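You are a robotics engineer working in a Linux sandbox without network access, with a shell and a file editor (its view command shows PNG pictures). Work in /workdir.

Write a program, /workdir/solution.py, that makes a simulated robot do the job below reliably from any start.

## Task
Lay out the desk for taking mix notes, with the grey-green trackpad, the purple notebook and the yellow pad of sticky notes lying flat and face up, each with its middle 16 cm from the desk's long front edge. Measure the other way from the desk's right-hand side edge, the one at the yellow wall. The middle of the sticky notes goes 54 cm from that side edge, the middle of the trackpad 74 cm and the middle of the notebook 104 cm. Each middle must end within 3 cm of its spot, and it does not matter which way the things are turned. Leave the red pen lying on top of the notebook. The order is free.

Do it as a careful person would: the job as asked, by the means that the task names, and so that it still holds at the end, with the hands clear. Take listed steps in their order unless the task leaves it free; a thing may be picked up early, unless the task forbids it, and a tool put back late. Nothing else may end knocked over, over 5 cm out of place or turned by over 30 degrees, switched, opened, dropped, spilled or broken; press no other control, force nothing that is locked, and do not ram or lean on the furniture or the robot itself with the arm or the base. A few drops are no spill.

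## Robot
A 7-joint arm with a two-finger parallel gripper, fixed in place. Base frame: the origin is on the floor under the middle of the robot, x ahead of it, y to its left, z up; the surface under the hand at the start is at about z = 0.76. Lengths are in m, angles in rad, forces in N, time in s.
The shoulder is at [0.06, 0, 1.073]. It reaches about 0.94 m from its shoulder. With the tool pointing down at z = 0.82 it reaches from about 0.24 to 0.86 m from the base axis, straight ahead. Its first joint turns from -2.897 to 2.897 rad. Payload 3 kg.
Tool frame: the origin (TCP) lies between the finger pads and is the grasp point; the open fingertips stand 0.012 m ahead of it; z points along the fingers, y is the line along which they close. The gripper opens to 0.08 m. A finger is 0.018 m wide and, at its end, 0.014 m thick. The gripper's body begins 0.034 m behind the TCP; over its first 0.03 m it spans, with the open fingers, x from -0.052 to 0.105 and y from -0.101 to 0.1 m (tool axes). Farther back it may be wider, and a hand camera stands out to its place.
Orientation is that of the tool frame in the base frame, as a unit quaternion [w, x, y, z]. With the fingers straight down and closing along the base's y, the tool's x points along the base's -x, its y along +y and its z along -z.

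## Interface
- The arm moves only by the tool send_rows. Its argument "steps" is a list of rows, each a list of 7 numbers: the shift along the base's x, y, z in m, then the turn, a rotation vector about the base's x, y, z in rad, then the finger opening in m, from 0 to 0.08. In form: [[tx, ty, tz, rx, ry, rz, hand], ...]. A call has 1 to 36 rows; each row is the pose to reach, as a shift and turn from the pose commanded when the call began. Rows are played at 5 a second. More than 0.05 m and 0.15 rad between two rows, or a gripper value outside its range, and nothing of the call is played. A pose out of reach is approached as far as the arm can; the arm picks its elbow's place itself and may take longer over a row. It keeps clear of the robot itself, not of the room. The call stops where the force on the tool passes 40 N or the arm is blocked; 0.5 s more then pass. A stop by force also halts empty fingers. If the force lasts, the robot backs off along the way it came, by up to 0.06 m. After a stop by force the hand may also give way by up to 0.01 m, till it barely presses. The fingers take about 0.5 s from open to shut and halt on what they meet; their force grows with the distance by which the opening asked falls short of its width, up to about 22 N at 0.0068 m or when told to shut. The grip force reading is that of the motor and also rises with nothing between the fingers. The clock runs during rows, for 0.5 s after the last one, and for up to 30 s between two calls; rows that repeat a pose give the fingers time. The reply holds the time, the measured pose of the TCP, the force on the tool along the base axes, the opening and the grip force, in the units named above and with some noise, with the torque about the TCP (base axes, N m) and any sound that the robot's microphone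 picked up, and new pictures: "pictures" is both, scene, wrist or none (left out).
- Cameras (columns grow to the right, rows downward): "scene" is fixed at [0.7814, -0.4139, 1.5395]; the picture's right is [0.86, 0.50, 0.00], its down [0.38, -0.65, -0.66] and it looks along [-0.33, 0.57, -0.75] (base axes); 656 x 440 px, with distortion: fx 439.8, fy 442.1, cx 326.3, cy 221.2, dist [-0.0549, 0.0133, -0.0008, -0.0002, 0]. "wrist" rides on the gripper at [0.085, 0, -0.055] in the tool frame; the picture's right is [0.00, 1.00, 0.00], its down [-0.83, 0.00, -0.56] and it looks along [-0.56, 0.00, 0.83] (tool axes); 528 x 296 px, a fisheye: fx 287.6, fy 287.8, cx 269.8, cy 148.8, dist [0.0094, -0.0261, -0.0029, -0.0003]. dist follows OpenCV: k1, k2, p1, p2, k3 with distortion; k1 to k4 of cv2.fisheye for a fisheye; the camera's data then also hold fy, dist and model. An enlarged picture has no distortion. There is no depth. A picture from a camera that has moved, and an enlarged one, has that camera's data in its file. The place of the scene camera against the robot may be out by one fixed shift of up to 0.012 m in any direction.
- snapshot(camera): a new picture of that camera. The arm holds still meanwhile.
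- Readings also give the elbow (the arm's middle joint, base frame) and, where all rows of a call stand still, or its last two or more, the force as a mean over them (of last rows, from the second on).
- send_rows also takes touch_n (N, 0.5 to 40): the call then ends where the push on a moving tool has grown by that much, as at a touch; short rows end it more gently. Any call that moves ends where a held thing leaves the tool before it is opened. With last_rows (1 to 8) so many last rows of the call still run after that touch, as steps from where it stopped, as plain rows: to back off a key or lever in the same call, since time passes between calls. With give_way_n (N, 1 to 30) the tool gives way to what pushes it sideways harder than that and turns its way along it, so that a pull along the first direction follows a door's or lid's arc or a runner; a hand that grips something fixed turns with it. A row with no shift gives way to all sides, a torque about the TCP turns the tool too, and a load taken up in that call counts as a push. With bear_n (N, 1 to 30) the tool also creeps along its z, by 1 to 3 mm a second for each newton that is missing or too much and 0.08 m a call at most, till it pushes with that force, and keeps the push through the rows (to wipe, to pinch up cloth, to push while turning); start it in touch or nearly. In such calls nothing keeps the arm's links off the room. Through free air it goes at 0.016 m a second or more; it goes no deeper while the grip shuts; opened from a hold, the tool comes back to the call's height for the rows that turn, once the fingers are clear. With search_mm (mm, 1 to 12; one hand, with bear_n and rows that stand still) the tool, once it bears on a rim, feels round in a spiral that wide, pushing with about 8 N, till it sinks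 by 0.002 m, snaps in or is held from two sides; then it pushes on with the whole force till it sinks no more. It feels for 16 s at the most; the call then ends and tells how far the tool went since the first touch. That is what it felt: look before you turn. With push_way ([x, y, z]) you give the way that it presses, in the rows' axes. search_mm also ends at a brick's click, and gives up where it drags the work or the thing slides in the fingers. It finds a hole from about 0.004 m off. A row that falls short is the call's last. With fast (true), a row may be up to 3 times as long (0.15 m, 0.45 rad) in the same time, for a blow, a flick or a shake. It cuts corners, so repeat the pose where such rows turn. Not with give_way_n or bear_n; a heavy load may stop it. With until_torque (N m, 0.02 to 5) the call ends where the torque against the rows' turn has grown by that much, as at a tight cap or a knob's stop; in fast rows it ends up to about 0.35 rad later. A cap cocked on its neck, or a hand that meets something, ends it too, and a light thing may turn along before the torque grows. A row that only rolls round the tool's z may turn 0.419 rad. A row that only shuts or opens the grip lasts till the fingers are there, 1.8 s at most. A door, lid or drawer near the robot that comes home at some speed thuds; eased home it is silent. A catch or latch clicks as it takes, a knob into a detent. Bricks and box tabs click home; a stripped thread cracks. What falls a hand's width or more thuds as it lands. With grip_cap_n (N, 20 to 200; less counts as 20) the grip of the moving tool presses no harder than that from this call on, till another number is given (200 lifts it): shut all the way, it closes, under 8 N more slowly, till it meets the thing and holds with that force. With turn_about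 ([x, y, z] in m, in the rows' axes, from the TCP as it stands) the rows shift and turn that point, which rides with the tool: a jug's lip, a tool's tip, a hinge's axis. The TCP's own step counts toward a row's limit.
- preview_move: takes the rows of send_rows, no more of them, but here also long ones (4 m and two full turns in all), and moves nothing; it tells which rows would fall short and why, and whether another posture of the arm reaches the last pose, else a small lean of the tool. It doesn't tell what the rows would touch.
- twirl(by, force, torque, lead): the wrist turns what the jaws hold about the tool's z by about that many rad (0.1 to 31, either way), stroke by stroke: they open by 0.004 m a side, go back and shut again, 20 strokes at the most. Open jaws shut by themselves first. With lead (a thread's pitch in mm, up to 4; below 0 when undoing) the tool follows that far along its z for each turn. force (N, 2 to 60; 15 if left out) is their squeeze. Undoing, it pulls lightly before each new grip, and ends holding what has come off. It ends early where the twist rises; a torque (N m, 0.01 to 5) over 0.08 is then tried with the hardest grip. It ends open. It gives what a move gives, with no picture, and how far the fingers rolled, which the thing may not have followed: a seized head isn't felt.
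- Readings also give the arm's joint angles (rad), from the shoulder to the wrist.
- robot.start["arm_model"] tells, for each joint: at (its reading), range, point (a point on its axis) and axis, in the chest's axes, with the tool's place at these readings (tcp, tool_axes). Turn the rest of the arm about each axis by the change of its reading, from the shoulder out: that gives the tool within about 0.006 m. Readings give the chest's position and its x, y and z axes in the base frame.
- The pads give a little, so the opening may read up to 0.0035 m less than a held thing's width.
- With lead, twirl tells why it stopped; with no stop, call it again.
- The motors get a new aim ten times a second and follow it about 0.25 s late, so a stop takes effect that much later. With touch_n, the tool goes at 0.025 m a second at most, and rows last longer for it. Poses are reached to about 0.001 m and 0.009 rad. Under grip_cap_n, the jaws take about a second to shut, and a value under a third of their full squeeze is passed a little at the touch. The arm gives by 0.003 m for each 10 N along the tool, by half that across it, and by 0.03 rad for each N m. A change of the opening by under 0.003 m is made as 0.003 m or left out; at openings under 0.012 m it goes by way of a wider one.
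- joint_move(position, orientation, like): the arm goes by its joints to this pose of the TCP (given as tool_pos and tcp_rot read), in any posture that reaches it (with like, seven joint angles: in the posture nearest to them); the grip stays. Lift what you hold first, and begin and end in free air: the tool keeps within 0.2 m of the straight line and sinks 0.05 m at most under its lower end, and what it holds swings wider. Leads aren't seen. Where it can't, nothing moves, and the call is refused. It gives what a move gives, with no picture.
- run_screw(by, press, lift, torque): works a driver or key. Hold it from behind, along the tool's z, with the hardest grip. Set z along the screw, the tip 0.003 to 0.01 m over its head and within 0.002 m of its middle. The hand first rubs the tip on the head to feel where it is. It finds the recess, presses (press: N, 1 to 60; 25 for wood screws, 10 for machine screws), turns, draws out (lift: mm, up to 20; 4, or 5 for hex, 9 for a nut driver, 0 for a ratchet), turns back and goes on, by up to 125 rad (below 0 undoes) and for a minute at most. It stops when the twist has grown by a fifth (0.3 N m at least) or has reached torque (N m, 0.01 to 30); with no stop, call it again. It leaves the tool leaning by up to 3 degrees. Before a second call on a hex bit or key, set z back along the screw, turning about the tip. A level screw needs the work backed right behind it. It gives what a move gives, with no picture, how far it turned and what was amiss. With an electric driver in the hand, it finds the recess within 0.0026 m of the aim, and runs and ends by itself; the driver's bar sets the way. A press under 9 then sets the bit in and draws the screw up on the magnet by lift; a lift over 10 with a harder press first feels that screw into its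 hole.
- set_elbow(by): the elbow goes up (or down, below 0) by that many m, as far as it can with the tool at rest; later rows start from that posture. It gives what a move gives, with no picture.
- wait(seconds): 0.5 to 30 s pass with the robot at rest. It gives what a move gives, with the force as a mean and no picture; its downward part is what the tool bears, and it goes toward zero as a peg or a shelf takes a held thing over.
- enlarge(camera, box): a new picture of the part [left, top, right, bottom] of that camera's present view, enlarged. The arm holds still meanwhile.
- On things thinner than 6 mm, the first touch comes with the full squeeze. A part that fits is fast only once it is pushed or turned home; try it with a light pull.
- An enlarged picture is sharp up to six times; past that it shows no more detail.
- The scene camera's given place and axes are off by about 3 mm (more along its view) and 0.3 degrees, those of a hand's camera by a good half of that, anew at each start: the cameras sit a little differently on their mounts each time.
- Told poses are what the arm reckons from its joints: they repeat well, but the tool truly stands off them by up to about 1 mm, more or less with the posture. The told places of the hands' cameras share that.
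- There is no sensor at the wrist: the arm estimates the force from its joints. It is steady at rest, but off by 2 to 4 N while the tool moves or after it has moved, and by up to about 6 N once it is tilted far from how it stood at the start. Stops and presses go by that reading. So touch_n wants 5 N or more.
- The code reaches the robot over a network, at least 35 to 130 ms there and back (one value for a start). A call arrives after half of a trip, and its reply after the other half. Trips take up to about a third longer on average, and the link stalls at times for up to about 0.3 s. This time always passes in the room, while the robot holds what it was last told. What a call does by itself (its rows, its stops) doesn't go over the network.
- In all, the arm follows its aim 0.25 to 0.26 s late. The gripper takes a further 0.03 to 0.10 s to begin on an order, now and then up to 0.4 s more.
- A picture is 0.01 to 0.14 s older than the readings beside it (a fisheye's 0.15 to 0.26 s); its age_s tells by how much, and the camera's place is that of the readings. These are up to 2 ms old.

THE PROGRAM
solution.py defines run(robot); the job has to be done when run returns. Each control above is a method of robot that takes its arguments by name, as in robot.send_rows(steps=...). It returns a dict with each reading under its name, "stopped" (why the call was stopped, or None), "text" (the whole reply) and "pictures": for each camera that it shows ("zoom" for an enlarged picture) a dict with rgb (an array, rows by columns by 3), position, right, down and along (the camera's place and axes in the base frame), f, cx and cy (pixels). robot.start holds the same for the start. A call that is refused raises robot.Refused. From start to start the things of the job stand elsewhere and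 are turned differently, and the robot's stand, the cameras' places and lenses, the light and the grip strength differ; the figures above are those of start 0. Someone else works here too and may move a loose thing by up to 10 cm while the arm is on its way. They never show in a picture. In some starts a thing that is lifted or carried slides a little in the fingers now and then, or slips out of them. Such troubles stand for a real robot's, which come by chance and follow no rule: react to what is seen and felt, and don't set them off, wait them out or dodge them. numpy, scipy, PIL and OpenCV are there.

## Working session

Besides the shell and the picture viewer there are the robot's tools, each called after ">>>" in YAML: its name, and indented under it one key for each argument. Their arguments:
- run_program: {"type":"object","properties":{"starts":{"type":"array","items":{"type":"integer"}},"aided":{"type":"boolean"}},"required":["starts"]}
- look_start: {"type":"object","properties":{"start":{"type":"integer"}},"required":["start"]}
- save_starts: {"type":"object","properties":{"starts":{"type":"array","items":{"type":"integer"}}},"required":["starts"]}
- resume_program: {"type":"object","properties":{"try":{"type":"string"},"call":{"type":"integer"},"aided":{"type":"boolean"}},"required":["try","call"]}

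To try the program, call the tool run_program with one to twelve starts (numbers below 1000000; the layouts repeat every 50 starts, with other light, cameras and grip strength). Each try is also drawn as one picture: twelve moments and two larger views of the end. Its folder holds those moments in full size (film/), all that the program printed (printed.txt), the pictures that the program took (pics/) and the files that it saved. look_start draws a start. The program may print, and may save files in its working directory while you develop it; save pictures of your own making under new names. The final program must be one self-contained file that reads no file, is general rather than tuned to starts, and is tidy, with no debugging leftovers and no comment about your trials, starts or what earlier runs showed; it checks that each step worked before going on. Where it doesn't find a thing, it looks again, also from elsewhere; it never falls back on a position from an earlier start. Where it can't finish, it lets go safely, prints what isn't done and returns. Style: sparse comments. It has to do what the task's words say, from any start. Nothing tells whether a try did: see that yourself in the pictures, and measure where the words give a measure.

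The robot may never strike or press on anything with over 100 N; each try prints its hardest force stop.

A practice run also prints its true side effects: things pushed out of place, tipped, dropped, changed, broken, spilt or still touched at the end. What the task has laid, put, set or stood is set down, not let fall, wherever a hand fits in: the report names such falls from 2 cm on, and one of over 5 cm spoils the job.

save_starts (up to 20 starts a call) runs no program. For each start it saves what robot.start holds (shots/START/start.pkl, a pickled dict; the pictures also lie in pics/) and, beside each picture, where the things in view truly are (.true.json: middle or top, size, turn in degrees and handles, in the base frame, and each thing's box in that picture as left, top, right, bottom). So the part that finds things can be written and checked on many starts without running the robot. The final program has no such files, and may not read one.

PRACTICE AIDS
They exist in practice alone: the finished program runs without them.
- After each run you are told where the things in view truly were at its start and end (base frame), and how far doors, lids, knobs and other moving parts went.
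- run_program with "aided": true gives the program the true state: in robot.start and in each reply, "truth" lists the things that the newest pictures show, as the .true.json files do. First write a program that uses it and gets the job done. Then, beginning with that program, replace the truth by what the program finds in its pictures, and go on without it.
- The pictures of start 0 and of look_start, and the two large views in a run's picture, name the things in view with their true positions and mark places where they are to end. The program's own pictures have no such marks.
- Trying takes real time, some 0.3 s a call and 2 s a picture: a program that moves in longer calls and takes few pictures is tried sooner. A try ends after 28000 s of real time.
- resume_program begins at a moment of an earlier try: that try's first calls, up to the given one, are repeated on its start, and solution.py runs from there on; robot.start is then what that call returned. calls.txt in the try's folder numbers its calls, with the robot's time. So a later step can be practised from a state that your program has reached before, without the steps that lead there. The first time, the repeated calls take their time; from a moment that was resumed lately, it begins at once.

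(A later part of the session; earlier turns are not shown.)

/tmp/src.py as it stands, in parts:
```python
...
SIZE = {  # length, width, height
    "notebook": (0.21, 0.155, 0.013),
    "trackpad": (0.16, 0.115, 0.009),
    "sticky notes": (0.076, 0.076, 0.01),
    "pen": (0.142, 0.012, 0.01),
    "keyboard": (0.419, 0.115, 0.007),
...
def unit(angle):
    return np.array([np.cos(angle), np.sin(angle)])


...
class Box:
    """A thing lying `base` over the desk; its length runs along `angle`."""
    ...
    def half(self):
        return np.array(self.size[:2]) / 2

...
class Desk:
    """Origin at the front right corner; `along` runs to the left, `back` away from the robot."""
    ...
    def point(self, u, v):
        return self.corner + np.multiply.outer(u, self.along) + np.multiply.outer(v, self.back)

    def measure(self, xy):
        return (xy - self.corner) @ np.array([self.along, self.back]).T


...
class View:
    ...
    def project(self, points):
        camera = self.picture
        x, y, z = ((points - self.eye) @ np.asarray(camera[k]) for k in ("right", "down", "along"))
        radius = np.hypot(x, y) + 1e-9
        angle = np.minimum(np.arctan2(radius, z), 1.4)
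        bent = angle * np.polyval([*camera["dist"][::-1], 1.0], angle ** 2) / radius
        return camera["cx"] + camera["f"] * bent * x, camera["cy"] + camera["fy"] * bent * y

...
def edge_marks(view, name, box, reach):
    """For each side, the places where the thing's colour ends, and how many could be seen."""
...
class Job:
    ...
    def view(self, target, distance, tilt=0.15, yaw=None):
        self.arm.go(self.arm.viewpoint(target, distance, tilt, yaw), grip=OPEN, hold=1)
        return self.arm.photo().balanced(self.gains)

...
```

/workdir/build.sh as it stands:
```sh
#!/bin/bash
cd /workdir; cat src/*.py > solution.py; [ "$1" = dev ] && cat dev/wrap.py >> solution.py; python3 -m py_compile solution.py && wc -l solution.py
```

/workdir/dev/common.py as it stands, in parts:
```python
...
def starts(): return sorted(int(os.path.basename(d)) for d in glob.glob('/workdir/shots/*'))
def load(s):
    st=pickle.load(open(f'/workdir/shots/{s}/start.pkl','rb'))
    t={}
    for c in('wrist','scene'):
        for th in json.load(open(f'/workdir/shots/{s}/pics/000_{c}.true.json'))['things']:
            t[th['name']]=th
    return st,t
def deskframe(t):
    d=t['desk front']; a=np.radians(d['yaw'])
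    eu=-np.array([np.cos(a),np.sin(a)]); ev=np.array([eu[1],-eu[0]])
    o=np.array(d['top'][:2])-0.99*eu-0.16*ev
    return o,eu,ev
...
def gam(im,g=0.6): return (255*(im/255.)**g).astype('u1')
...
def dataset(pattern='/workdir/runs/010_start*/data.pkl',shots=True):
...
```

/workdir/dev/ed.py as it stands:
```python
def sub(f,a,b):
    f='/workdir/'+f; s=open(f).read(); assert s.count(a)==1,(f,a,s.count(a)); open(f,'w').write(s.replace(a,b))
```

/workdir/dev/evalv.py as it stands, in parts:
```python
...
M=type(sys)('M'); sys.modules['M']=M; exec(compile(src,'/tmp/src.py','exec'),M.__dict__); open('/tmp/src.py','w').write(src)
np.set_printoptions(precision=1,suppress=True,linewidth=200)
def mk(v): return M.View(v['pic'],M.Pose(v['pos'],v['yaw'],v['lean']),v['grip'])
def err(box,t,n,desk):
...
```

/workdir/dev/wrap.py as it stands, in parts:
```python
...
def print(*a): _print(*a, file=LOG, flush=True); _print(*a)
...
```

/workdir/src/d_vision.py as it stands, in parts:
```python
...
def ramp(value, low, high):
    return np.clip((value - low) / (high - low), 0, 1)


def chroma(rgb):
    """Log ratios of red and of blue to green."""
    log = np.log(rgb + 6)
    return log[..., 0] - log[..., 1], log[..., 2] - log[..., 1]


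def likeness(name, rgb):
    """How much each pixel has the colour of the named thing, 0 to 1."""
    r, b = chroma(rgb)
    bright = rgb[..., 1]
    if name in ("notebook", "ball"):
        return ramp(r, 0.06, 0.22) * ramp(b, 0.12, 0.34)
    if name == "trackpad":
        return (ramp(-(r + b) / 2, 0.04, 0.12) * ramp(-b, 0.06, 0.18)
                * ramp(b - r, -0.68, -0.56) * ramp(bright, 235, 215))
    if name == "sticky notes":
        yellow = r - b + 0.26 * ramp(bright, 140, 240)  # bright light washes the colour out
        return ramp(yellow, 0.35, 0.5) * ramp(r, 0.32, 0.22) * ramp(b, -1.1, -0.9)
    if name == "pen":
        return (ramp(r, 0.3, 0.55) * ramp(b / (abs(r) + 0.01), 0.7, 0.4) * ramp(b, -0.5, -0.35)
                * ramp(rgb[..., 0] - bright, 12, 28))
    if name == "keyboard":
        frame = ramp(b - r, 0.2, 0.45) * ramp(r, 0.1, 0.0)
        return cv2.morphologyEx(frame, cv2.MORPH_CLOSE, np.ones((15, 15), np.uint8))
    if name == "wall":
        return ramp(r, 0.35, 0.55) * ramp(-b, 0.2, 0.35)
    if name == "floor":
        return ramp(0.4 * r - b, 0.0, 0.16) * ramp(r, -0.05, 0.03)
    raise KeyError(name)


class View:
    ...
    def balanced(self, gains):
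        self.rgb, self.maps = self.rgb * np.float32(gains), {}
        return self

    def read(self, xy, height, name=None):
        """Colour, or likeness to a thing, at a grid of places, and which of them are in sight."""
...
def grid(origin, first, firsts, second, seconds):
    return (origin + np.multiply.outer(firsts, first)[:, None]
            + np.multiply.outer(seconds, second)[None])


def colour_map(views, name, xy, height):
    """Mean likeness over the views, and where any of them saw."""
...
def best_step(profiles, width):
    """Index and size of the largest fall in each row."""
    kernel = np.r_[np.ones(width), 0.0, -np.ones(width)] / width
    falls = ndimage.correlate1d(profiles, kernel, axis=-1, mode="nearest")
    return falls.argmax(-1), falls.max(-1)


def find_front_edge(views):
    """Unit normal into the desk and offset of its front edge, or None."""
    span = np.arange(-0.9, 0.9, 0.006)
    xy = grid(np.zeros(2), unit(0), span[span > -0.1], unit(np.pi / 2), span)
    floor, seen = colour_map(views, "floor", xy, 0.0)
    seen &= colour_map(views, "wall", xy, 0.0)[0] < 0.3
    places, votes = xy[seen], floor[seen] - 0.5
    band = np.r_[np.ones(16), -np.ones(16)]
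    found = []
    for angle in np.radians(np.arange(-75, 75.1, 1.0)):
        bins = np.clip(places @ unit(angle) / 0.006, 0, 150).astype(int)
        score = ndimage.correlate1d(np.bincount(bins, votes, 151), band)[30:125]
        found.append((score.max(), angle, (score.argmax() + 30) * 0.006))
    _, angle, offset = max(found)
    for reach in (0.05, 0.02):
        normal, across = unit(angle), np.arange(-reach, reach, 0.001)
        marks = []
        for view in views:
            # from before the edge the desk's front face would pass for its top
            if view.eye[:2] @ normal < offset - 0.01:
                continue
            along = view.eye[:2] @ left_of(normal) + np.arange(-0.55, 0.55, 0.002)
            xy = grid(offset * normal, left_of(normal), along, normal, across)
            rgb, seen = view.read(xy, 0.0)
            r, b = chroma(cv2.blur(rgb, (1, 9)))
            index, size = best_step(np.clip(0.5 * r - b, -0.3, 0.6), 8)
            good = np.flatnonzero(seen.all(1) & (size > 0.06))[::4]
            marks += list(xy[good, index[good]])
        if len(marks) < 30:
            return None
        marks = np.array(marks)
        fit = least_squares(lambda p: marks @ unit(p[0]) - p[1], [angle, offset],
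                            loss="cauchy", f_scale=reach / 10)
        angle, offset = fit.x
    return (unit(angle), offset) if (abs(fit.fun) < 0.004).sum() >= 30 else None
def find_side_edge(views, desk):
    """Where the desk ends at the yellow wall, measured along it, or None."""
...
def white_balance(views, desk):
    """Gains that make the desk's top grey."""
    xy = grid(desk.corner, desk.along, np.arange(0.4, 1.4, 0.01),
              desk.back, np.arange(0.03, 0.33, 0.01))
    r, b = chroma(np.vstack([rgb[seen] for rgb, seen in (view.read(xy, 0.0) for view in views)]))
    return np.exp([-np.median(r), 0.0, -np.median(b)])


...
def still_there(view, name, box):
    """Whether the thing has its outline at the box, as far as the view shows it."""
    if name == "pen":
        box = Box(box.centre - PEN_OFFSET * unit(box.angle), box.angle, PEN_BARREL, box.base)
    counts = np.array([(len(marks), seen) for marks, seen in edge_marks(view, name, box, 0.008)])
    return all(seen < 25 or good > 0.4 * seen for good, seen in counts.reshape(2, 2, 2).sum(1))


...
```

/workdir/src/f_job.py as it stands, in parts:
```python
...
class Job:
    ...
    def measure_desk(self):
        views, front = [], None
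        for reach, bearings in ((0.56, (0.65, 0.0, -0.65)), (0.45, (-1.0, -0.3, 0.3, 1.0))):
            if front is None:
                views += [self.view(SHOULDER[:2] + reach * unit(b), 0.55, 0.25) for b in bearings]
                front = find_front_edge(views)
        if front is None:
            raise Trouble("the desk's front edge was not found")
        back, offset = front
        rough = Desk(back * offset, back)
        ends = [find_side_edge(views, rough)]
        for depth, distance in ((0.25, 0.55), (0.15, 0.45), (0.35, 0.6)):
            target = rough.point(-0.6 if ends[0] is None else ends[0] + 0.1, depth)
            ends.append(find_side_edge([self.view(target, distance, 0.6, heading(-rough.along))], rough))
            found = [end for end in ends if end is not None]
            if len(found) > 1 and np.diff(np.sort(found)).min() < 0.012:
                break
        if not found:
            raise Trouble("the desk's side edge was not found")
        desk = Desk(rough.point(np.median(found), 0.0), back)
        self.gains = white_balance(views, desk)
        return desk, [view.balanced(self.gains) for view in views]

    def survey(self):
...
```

```bash
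cd /workdir/dev && python3 - <<'E'
from ed import sub
sub('src/d_vision.py','''    if name == "floor":
        return ramp(0.4 * r - b, 0.0, 0.16) * ramp(r, -0.05, 0.03)
''','''    if name == "floor":  # warmer than the desk by about the same step under any colour cast
        return ramp(0.5 * r - b, -0.4, 0.6)
''')
sub('src/d_vision.py','''    floor, seen = colour_map(views, "floor", xy, 0.0)
    seen &= colour_map(views, "wall", xy, 0.0)[0] < 0.3
    places, votes = xy[seen], floor[seen] - 0.5
    band = np.r_[np.ones(16), -np.ones(16)]
    found = []
    for angle in np.radians(np.arange(-75, 75.1, 1.0)):
        bins = np.clip(places @ unit(angle) / 0.006, 0, 150).astype(int)
        score = ndimage.correlate1d(np.bincount(bins, votes, 151), band)[30:125]
        found.append((score.max(), angle, (score.argmax() + 30) * 0.006))
''','''    floor, seen = colour_map(views, "floor", xy, 0.0)
    seen = ndimage.minimum_filter(seen, 9)
    slopes = np.stack([ndimage.gaussian_filter(floor, 2, order)[seen] for order in ((1, 0), (0, 1))], 1)
    slopes /= np.maximum(np.linalg.norm(slopes, axis=1, keepdims=True), 0.04)
    found = []
    for angle in np.radians(np.arange(-75, 75.1, 1.0)):
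        bins = np.clip(xy[seen] @ unit(angle) / 0.006, 0, 150).astype(int)
        score = ndimage.uniform_filter1d(np.bincount(bins, -slopes @ unit(angle), 151), 5)[30:125]
        found.append((score.max(), angle, (score.argmax() + 30) * 0.006))
''')
sub('src/d_vision.py','''            rgb, seen = view.read(xy, 0.0)
            r, b = chroma(cv2.blur(rgb, (1, 9)))
            index, size = best_step(np.clip(0.5 * r - b, -0.3, 0.6), 8)
''','''            rgb, seen = view.read(xy, 0.0)
            index, size = best_step(likeness("floor", cv2.blur(rgb, (1, 9))), 8)
''')
sub('src/d_vision.py','''    xy = grid(desk.corner, desk.along, np.arange(0.4, 1.4, 0.01),
              desk.back, np.arange(0.03, 0.33, 0.01))''','''    xy = grid(desk.corner, desk.along, np.arange(-0.2, 0.75, 0.01),
              desk.back, np.arange(0.03, 0.33, 0.01))''')
sub('src/d_vision.py','"""Gains that make the desk\'s top grey."""','"""Gains that make the desk\'s top grey, near its origin."""')
E
cat > dk.py <<'E'
from evalv import *
from multiprocessing import Pool
fs=sorted(glob.glob('/workdir/runs/010_start*/data.pkl')+glob.glob('/workdir/runs/01[5-9]_start*/data.pkl')+glob.glob('/workdir/runs/0[2-9]*_start*/data.pkl'))
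fs=list({f.split('start')[1].split('/')[0]:f for f in fs}.values())
def one(f):
    vs=dataset(f,shots=False); t=vs[0]['truth']; o,eu,ev=deskframe(t); desk=M.Desk(o,ev); out=f"{vs[0]['s']:3d} u0 {desk.measure(np.zeros(2))[0]:.2f} "
    for cast in ((1,1,1),(1.15,1,.85),(.85,1,1.15)):
        V=[mk(v).balanced(cast) for v in vs[:4]]
        r=M.find_front_edge(V[:3])
        if r is None: out+=' | NONE'; continue
        n,d=r; rough=M.Desk(n*d,n); g=M.white_balance(V[:3],rough); V=[w.balanced(g) for w in V]
        f=lambda x: None if x is None else round(1000*desk.measure(rough.point(x,0.16))[0])
        out+=f' | front {np.array([(d-(o+u*eu)@n)*1000 for u in (0.54,1.04)]).round()} side {f(M.find_side_edge(V[:3],rough))} {f(M.find_side_edge(V[3:4],rough))}'
    return out
print('\n'.join(Pool(2).map(one,fs)))
E
python3 dk.py
```

```text
  0 u0 0.62  | front [1. 3.] side -2 6 | front [1. 3.] side -2 6 | front [1. 3.] side -2 6
 11 u0 0.62  | front [1. 0.] side 0 12 | front [1. 0.] side 0 12 | front [1. 0.] side 0 12
 18 u0 0.62  | front [3. 3.] side 0 -2 | front [3. 3.] side 0 -2 | front [3. 3.] side -1 -3
 20 u0 0.87  | front [-2. -0.] side 8 10 | front [-2. -1.] side 8 6 | front [-2. -0.] side 8 10
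 23 u0 0.57  | front [-1. -0.] side -1 5 | front [-1. -0.] side -1 3 | front [-1. -0.] side -1 3
  6 u0 0.67  | front [2. 1.] side -8 6 | front [2. 0.] side -7 5 | front [2. 1.] side -8 6
  8 u0 0.92  | front [1. 1.] side 4 2 | front [2. 1.] side 3 3 | front [1. 1.] side 4 4
  9 u0 0.57  | front [1. 2.] side -5 3 | front [1. 2.] side -7 3 | front [1. 2.] side -7 3
  2 u0 0.67  | front [-1. -1.] side -1 11 | front [-1. -2.] side -3 9 | front [-1. -1.] side -1 11
 10 u0 0.57  | front [1. 0.] side 1 3 | front [ 1. -0.] side 3 3 | front [1. 0.] side 1 3
  4 u0 0.62  | front [-1. -2.] side -5 9 | front [-1. -2.] side -6 10 | front [-1. -2.] side -5 9
 24 u0 0.62  | front [-1.  1.] side -2 8 | front [-1.  1.] side -2 8 | front [-1.  1.] side -1 8
 26 u0 0.62  | front [5. 6.] side -3 -3 | front [5. 6.] side -3 -3 | front [4. 6.] side -3 -3
 59 u0 0.57  | front [-0.  1.] side 1 5 | front [0. 1.] side -2 6 | front [-0.  1.] side -3 5
 60 u0 0.57  | front [ 1. -0.] side -1 9 | front [ 1. -1.] side -2 2 | front [ 1. -0.] side -1 1
  1 u0 0.62  | front [2. 0.] side 6 4 | front [2. 0.] side 6 4 | front [2. 0.] side 6 4
  3 u0 0.57  | front [-1.  1.] side -4 8 | front [-1.  1.] side -4 8 | front [-1.  1.] side -4 8
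  5 u0 0.62  | front [-2.  1.] side -1 3 | front [-2.  1.] side -1 3 | front [-2.  1.] side -1 3
  7 u0 0.67  | front [-2.  1.] side -9 5 | front [-2.  1.] side -9 5 | front [-2.  1.] side -9 5
 12 u0 0.57  | front [6. 5.] side 0 -2 | front [6. 5.] side -1 -3 | front [6. 5.] side 0 -2
 13 u0 0.67  | front [ 0. -0.] side -4 8 | front [ 0. -0.] side -4 8 | front [ 0. -0.] side -4 8
 14 u0 0.62  | front [1. 1.] side 6 10 | front [1. 0.] side 7 10 | front [1. 0.] side 6 10
 15 u0 0.62  | front [0. 3.] side -7 3 | front [1. 3.] side -6 4 | front [0. 3.] side -7 3
 16 u0 0.57  | front [-2. -4.] side 4 15 | front [-2. -4.] side 3 17 | front [-2. -4.] side 2 15
 17 u0 0.62  | front [-0. -0.] side 0 10 | front [-0. -0.] side -2 4 | front [-0. -0.] side 0 10
 19 u0 0.62  | front [-2. -1.] side -7 -1 | front [-2. -1.] side -7 -1 | front [-2. -1.] side -7 1
 21 u0 0.67  | front [-4. -2.] side 0 None | front [-4. -1.] side -5 None | front [-4. -2.] side 0 None
 22 u0 0.57  | front [4. 5.] side -1 1 | front [4. 5.] side -1 1 | front [4. 5.] side -1 -1
 25 u0 0.62  | front [-1. -0.] side -1 1 | front [-1. -0.] side -1 1 | front [-1. -0.] side -1 1
 27 u0 0.62  | front [3. 2.] side 9 11 | front [3. 2.] side 9 11 | front [3. 2.] side 8 10
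 28 u0 0.57  | front [-0.  0.] side 0 4 | front [0. 0.] side 0 4 | front [0. 1.] side 0 4
 56 u0 0.67  | front [5. 5.] side -12 0 | front [5. 5.] side -13 1 | front [5. 5.] side -14 0
```

```bash
cd /workdir/dev && cat > fin.py <<'E'
from common import *
np.set_printoptions(precision=1,suppress=True,linewidth=200)
R=[]
for f in sorted(glob.glob('/workdir/runs/01[5-9]_start*/data.pkl')+glob.glob('/workdir/runs/0[2-9]*_start*/data.pkl')):
    vs=dataset(f,shots=False); t=vs[-1]['truth']; o,eu,ev=deskframe(t)
    e=[(np.array(t[n]['centre'][:2])-o-u*eu-.16*ev)@np.array([eu,ev]).T*1000 for n,u in(('notebook',1.04),('trackpad',.74),('sticky notes',.54))]
    e.append((np.array(t['pen']['centre'][:2])-t['notebook']['centre'][:2])@np.array([eu,ev]).T*1000)
    if np.abs(e).max()<40: R.append(np.ravel(e))
    else: print('skip',f)
R=np.array(R); print(len(R)); print(R.mean(0)); print(R.std(0)); print(np.linalg.norm(R.reshape(-1,4,2),axis=2).max(0))
print(t['notebook']); print(sorted({round(load(s)[1]['notebook']['yaw']-load(s)[1]['desk front']['yaw']) for s in starts()}))
E
python3 fin.py; ls ../runs/025_start22
```

```text
skip /workdir/runs/019_start7/data.pkl
skip /workdir/runs/025_start21/data.pkl
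33
[ 4.8 -0.   0.7  3.1  3.   0.1 -4.3  1.5]
[4.5 1.8 4.7 5.  3.6 2.5 2.3 2.6]
[13.7 14.6 12.6 13. ]
{'name': 'notebook', 'centre': [0.667, -0.142, 0.766], 'size': [0.155, 0.21, 0.013], 'yaw': -135.0, 'tilt': 0, 'foot_top_z': [0.76, 0.773]}
[0]
calls.txt
data.pkl
film
film.png
log.txt
pics
printed.txt
solution.py
```

```bash
cd /workdir && tail -22 runs/019_start7/log.txt; cat runs/019_start7/printed.txt
```

```text
push trackpad t210 [0.728 0.425]-3->[0.737 0.26 ] g0.06 lean0.20 yaw-0.34
   lower 3.3 F[-1.8, -0.8, 8.7] w0.0594
   pushed [4.0, -1.0, 2.5] [-0.1 -0.3  0.4]
  spot trackpad v36 [0.782 0.205] -20 s0.72 err [-3. -2.] -1
push trackpad t232 [0.873 0.239]-3->[0.817 0.2  ] g0.06 lean0.00 yaw1.22
   lower 2.6 F[-0.5, 0.7, 6.1] w0.0596
   !! hover trackpad t 244.4 z 0.0023 stopped in row 8: the force on the tool changed by as much as was asked; the commanded pose now lies on the row's line, as far along as the tool got  [1.0, 1.4, 0.1] []
Trackpad: the push was stopped.
  spot trackpad v38 [0.758 0.193] -21 s0.72 err [-3. -2.] -0
push trackpad t251 [0.849 0.227]-3->[0.815 0.204] g0.06 lean0.00 yaw1.21
   lower 2.2 F[-1.1, -2.0, 7.3] w0.0598
   pushed [2.1, 1.9, 0.6] [-0.   0.3 -0.2]
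  spot trackpad v40 [0.726 0.177] -21 s0.73 err [-3. -2.] -1
push trackpad t270 [0.699 0.247]-3->[0.716 0.222] g0.06 lean0.00 yaw-0.37
   lower 2.4 F[-0.4, 1.7, 6.2] w0.0596
   pushed [3.0, 0.0, -0.9] [0.9 0.5 0.1]
  spot trackpad v42 [0.736 0.159] -21 s0.74 err [-3. -2.] 0
  spot notebook v43 [1.038 0.161] -89 s0.88 err [-7.  2.] 1
  spot pen v44 [0.986 0.138] 88 s1.32 err [-2.  4.] 0
  spot sticky notes v45 [0.54  0.156] -76 s1.28 err [-3. -2.] 0
  spot keyboard v46 [1.043 0.424] -1 s0.84 
The desk is laid out.
Notebook: the fingers did not meet its top.
Trackpad: the push was stopped.
The desk is laid out.
```

```bash
cd /workdir/dev && python3 - <<'E'
from ed import sub
sub('src/f_job.py','''        rough = Desk(back * offset, back)
        ends''','''        rough = Desk(back * offset, back)
        self.gains = white_balance(views, rough)
        views = [view.balanced(self.gains) for view in views]
        ends''')
sub('src/f_job.py','''        desk = Desk(rough.point(np.median(found), 0.0), back)
        self.gains = white_balance(views, desk)
        return desk, [view.balanced(self.gains) for view in views]
''','''        return Desk(rough.point(np.median(found), 0.0), back), views
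''')
sub('dev/evalv.py','def mk(v)','''_wb=M.white_balance
M.white_balance=lambda V,d:_wb(V,M.Desk(d.back*(d.corner@d.back),d.back))
def mk(v)''')
E
cat > low.py <<'E'
from evalv import *
import sys
ims=[]
for a in sys.argv[1:]:
    r,s,i,n=a.split(','); i=int(i)
    vs=dataset(f'/workdir/runs/{r}_start{s}/data.pkl',shots=False); v=vs[i]; t=v['truth']
    o,eu,ev=deskframe(t); desk=M.Desk(o,ev); g=M.white_balance([mk(x) for x in vs[:3]],desk)
    W=mk(v).balanced(g)
    b=M.Box(np.array(t[n]['centre'][:2]),np.radians(t[n]['yaw']+90*(n=='notebook')),M.SIZE[n])
    if n=='notebook': b.centre=b.centre-0.004*eu
    im=gam(v['pic']['rgb']).copy()
    em=M.edge_marks(W,n,b,0.008)
    print(s,i,[(len(m),sn) for m,sn in em], W.eye[2]-.76)
    C=b.centre+np.array([[1,1],[1,-1],[-1,-1],[-1,1],[1,1]])*b.half@b.axes
    P=np.vstack([np.linspace(C[k],C[k+1],20) for k in range(4)])
    x,y=W.project(np.c_[P,np.full(len(P),.76+b.top)])
    for a,c in zip(x,y): cv2.circle(im,(int(a),int(c)),1,(255,0,0),-1)
    im[W.clear==0]//=2
    ims.append(np.hstack([im,np.dstack([M.likeness(n,W.rgb)*255]*3).astype('u1')]))
cv2.imwrite('/workdir/pics/low.png',np.vstack(ims)[...,::-1])
E
python3 low.py 025,22,31,notebook 025,27,8,notebook 024,17,9,notebook; cat ../runs/025_start22/log.txt
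```

```text
22 31 [(34, 34), (9, 9), (45, 45), (119, 119)] 0.07979999999999998
27 8 [(29, 29), (20, 79), (82, 82), (127, 127)] 0.10170000000000001
17 9 [(20, 20), (0, 11), (0, 50), (131, 131)] 0.07899999999999996
  spot notebook v4 [1.2   0.199] 90 s1.11 err [-5.  3.] -1
  spot trackpad v4 [0.868 0.282] 0 s1.00 err [-0.  0.] 0
  spot sticky notes v4 [0.493 0.227] -38 s1.13 err [-0.  2.] -1
  spot pen v4 [0.939 0.044] -68 s1.07 err [-2.  1.] -1
  spot keyboard v4 [1.029 0.419] 1 s0.80 
  spot ball v4 [0.576 0.388] 8 s1.04 
desk [ 0.313 -0.571] [ 1.    -0.002] err [array([-1.,  4.]), array([-1.,  5.])] synth 0.478 views 5
  spot notebook v5 [1.203 0.199] 90 s1.14 err [-3.  2.] -0
  spot pen v6 [0.941 0.043] -68 s1.29 err [-1.  0.] -0
drag notebook t24 [1.203 0.199]-2->[1.076 0.159] g0.06 lean0.00 yaw0.95
   lower 2.5 F[-1.1, -2.1, 1.8] w0.0602
   dragged F[1.4, 9.3, 18.5] off[2.9 6.9 2.5]
   resync [-0.2  0.  -9.9]
  spot notebook v10 [1.076 0.16 ] -89 s0.87 err [-4.  2.] 1
  spot pen v11 [0.941 0.043] -68 s1.31 err [-1.  0.] 0
  spot keyboard v12 [1.034 0.419] 1 s0.98 
carry pen t48 [0.941 0.043]-5->[1.076 0.16 ] g0.036 lean0.00 yaw0.39
   lower 0.0 F[-0.2, -1.1, -0.3] w0.0362
   lower 0.0 F[-0.1, 0.0, -0.4] w0.0086
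  spot pen v17 [1.077 0.158] -88 s1.33 err [-2. -1.] 1
  spot sticky notes v18 [0.493 0.225] -38 s1.24 err [-1.  0.] -1
drag sticky notes t76 [0.493 0.225]-2->[0.542 0.157] g0.02 lean0.00 yaw-0.16
   lower 2.4 F[-4.3, 1.7, 7.7] w0.0202
   dragged F[1.6, -6.7, 11.6] off[ 3.5 -1.3  2.7]
   resync [ 0.3 -0.5 -2. ]
  spot sticky notes v22 [0.542 0.157] 52 s1.24 err [-1.  0.] -0
  spot trackpad v23 [0.869 0.283] -0 s0.95 err [1. 0.] -0
push trackpad t96 [0.967 0.283]-3->[0.809 0.236] g0.06 lean0.12 yaw1.57
   lower 2.0 F[-0.8, -2.1, 3.9] w0.0595
   pushed [-1.4, 2.6, -0.2] [0.3 0.2 0. ]
  spot trackpad v26 [0.718 0.276] 2 s0.97 err [-0. -1.] -1
  spot notebook v27 [1.076 0.16 ] -89 s0.86 err [-4.  3.] 1
  spot pen v28 [1.077 0.159] -88 s1.32 err [-1. -1.] 1
drag notebook t126 [1.076 0.16 ]-2->[1.036 0.16 ] g0.06 lean0.00 yaw0.88
   lower 2.5 F[-1.8, -3.5, 5.3] w0.0595
MOVED? notebook v31 z0.010 true shift 0.004467265625326228
Notebook: the notebook is not where it was seen.
  spot notebook v32 [1.076 0.16 ] -89 s0.86 err [-4.  2.] 1
  spot pen v33 [1.077 0.159] -88 s1.31 err [-1. -1.] 1
drag notebook t139 [1.076 0.16 ]-2->[1.036 0.16 ] g0.06 lean0.00 yaw0.89
   lower 2.5 F[-2.4, -2.1, 5.3] w0.0595
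   dragged F[0.2, 7.7, 15.7] off[1.9 6.3 2.7]
   resync [ 0.5 -0.4 -8.3]
  spot notebook v37 [1.037 0.16 ] -89 s0.88 err [-4.  3.] 0
  spot trackpad v38 [0.718 0.277] 2 s0.90 err [-1. -1.] -1
push trackpad t157 [0.721 0.352]-3->[0.742 0.228] g0.06 lean0.12 yaw0.04
   lower 2.0 F[-4.0, -1.0, 3.0] w0.0595
   pushed [1.6, -1.4, -1.0] [ 0.1  0.6 -0.6]
  spot trackpad v41 [0.715 0.161] 2 s1.04 err [-0. -1.] -0
push trackpad t178 [0.617 0.164]-3->[0.649 0.163] g0.06 lean0.12 yaw-1.54
   lower 2.2 F[-1.3, 0.5, 5.4] w0.0595
   pushed [0.9, -1.9, -1.1] [ 0.2  0.2 -0.5]
  spot trackpad v44 [0.739 0.161] 1 s1.06 err [ 0. -0.] -1
  spot notebook v45 [1.038 0.161] -89 s0.86 err [-3.  3.] 0
  spot pen v46 [1.038 0.16 ] -89 s1.34 err [-1. -0.] 0
  spot sticky notes v47 [0.542 0.157] 52 s1.22 err [-0.  0.] -0
The desk is laid out.
```

View /workdir/pics/low.png

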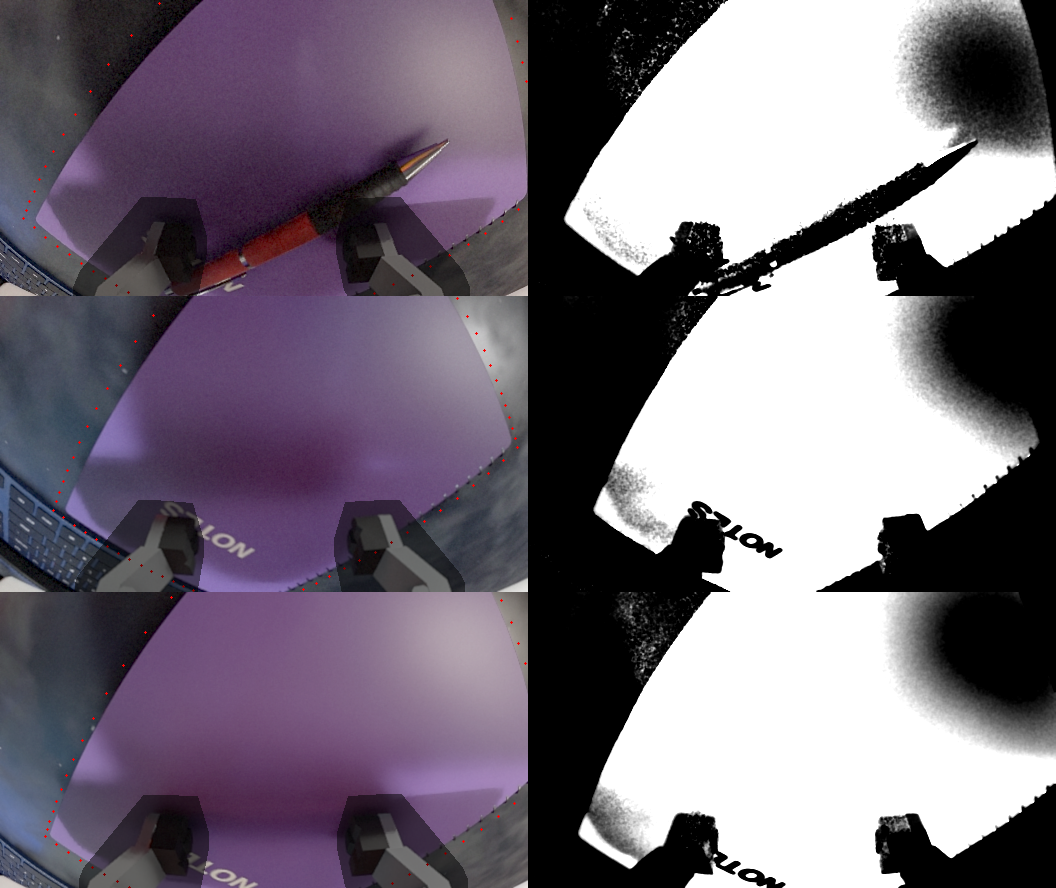

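```bash
cd /workdir/dev && python3 - <<'E'
from ed import sub
sub('src/d_vision.py','''        return ramp(r, 0.06, 0.22) * ramp(b, 0.12, 0.34)
''','''        gain = 1 + 1.5 * ramp(bright, 70, 150)
        return ramp(gain * r, 0.06, 0.22) * ramp(gain * b, 0.12, 0.34)
''')
sub('src/d_vision.py','''    bright = rgb[..., 1]
''','''    bright = rgb[..., 1]  # strong light washes colours out
''')
sub('src/d_vision.py','''  # bright light washes the colour out''','')
sub('src/d_vision.py','''    counts = np.array([(len(marks), seen) for marks, seen in edge_marks(view, name, box, 0.008)])
''','''    reach = 0.012 if name == "notebook" else 0.008
    counts = np.array([(len(marks), seen) for marks, seen in edge_marks(view, name, box, reach)])
''')
E
sed -i 's/(trackpad|x)//' still.py; python3 reg.py notebook; python3 still.py | cut -c1-330
```

```text
notebook survey 43 fail [(11, 0, 0.36), (23, 0, 0.17), (9, 0, 0.14), (23, 0, 0.52), (9, 0, 0.49), (26, 0, 0.3), (59, 0, 0.48), (11, 0, 0.36)] low [(9, 0, 0.14), (23, 0, 0.17), (26, 0, 0.3), (11, 0, 0.36), (11, 0, 0.36)] mean [-4.5  1.4 -0.7] sd [2.6 3.6 1.2] max [ 8.7 11.   4.6]
notebook look 167 fail [] low [(12, 29, 1.04), (12, 9, 1.05), (12, 22, 1.05), (18, 22, 1.06), (59, 9, 1.06)] mean [-3.6  1.2 -0.2] sd [1.7 1.5 0.2] max [8.1 5.1 0.7]
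('notebook', False)  | 0: n1 false0 missed1 | 30: n173 false0 missed25 | 45: n154 false0 missed5 | 60: n256 false0 missed1
     []
('notebook', True)  | 0: n37 false0 missed13 | 30: n82 false1 missed6 | 45: n59 false0 missed7 | 60: n42 false0 missed0
     [(14, 9, 32, [[0, 116], [192, 196]])]
('pen', False)  | 0: n0 false0 missed0 | 30: n93 false0 missed23 | 45: n87 false1 missed14 | 60: n252 false0 missed46
     [(5, 9, 49, [[4, 4], [46, 128]])]
('pen', True)  | 0: n6 false0 missed4 | 30: n32 false0 missed15 | 45: n49 false0 missed7 | 60: n43 false1 missed7
     [(7, 19, 72, [[0, 2], [0, 79]])]
('sticky notes', False)  | 0: n0 false0 missed0 | 30: n69 false16 missed12 | 45: n113 false1 missed2 | 60: n146 false0 missed0
     [(2, 10, 34, [[33, 33], [8, 33]]), (2, 19, 35, [[49, 49], [7, 67]]), (8, 35, 33, [[0, 30], [29, 29]]), (20, 28, 33, [[26, 60], [10, 42]]), (20, 30, 33, [[48, 60], [0, 40]])]
('sticky notes', True)  | 0: n21 false12 missed4 | 30: n32 false1 missed2 | 45: n13 false0 missed0 | 60: n35 false0 missed0
     [(10, 7, 15, [[60, 60], [12, 46]]), (10, 8, 13, [[42, 60], [0, 45]]), (60, 7, 15, [[60, 60], [0, 50]]), (60, 14, 18, [[60, 60], [0, 120]]), (60, 7, 15, [[60, 60], [0, 45]])]
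('trackpad', False)  | 0: n0 false0 missed0 | 30: n162 false16 missed7 | 45: n254 false2 missed3 | 60: n200 false0 missed1
     [(7, 6, 32, [[0, 43], [0, 0]]), (7, 8, 49, [[36, 193], [184, 219]]), (7, 11, 34, [[0, 93], [111, 116]]), (7, 16, 34, [[0, 87], [102, 107]]), (7, 18, 34, [[0, 92], [113, 116]])]
('trackpad', True)  | 0: n90 false21 missed9 | 30: n39 false2 missed1 | 45: n6 false0 missed0 | 60: n164 false5 missed2
     [(0, 10, 12, [[0, 29], [54, 68]]), (2, 21, 24, [[9, 101], [144, 188]]), (2, 28, 24, [[99, 99], [39, 123]]), (10, 15, 12, [[0, 30], [8, 72]]), (23, 12, 12, [[0, 30], [16, 66]])]
```

```bash
cd /workdir && ./build.sh dev
```

```text
1112 solution.py
```

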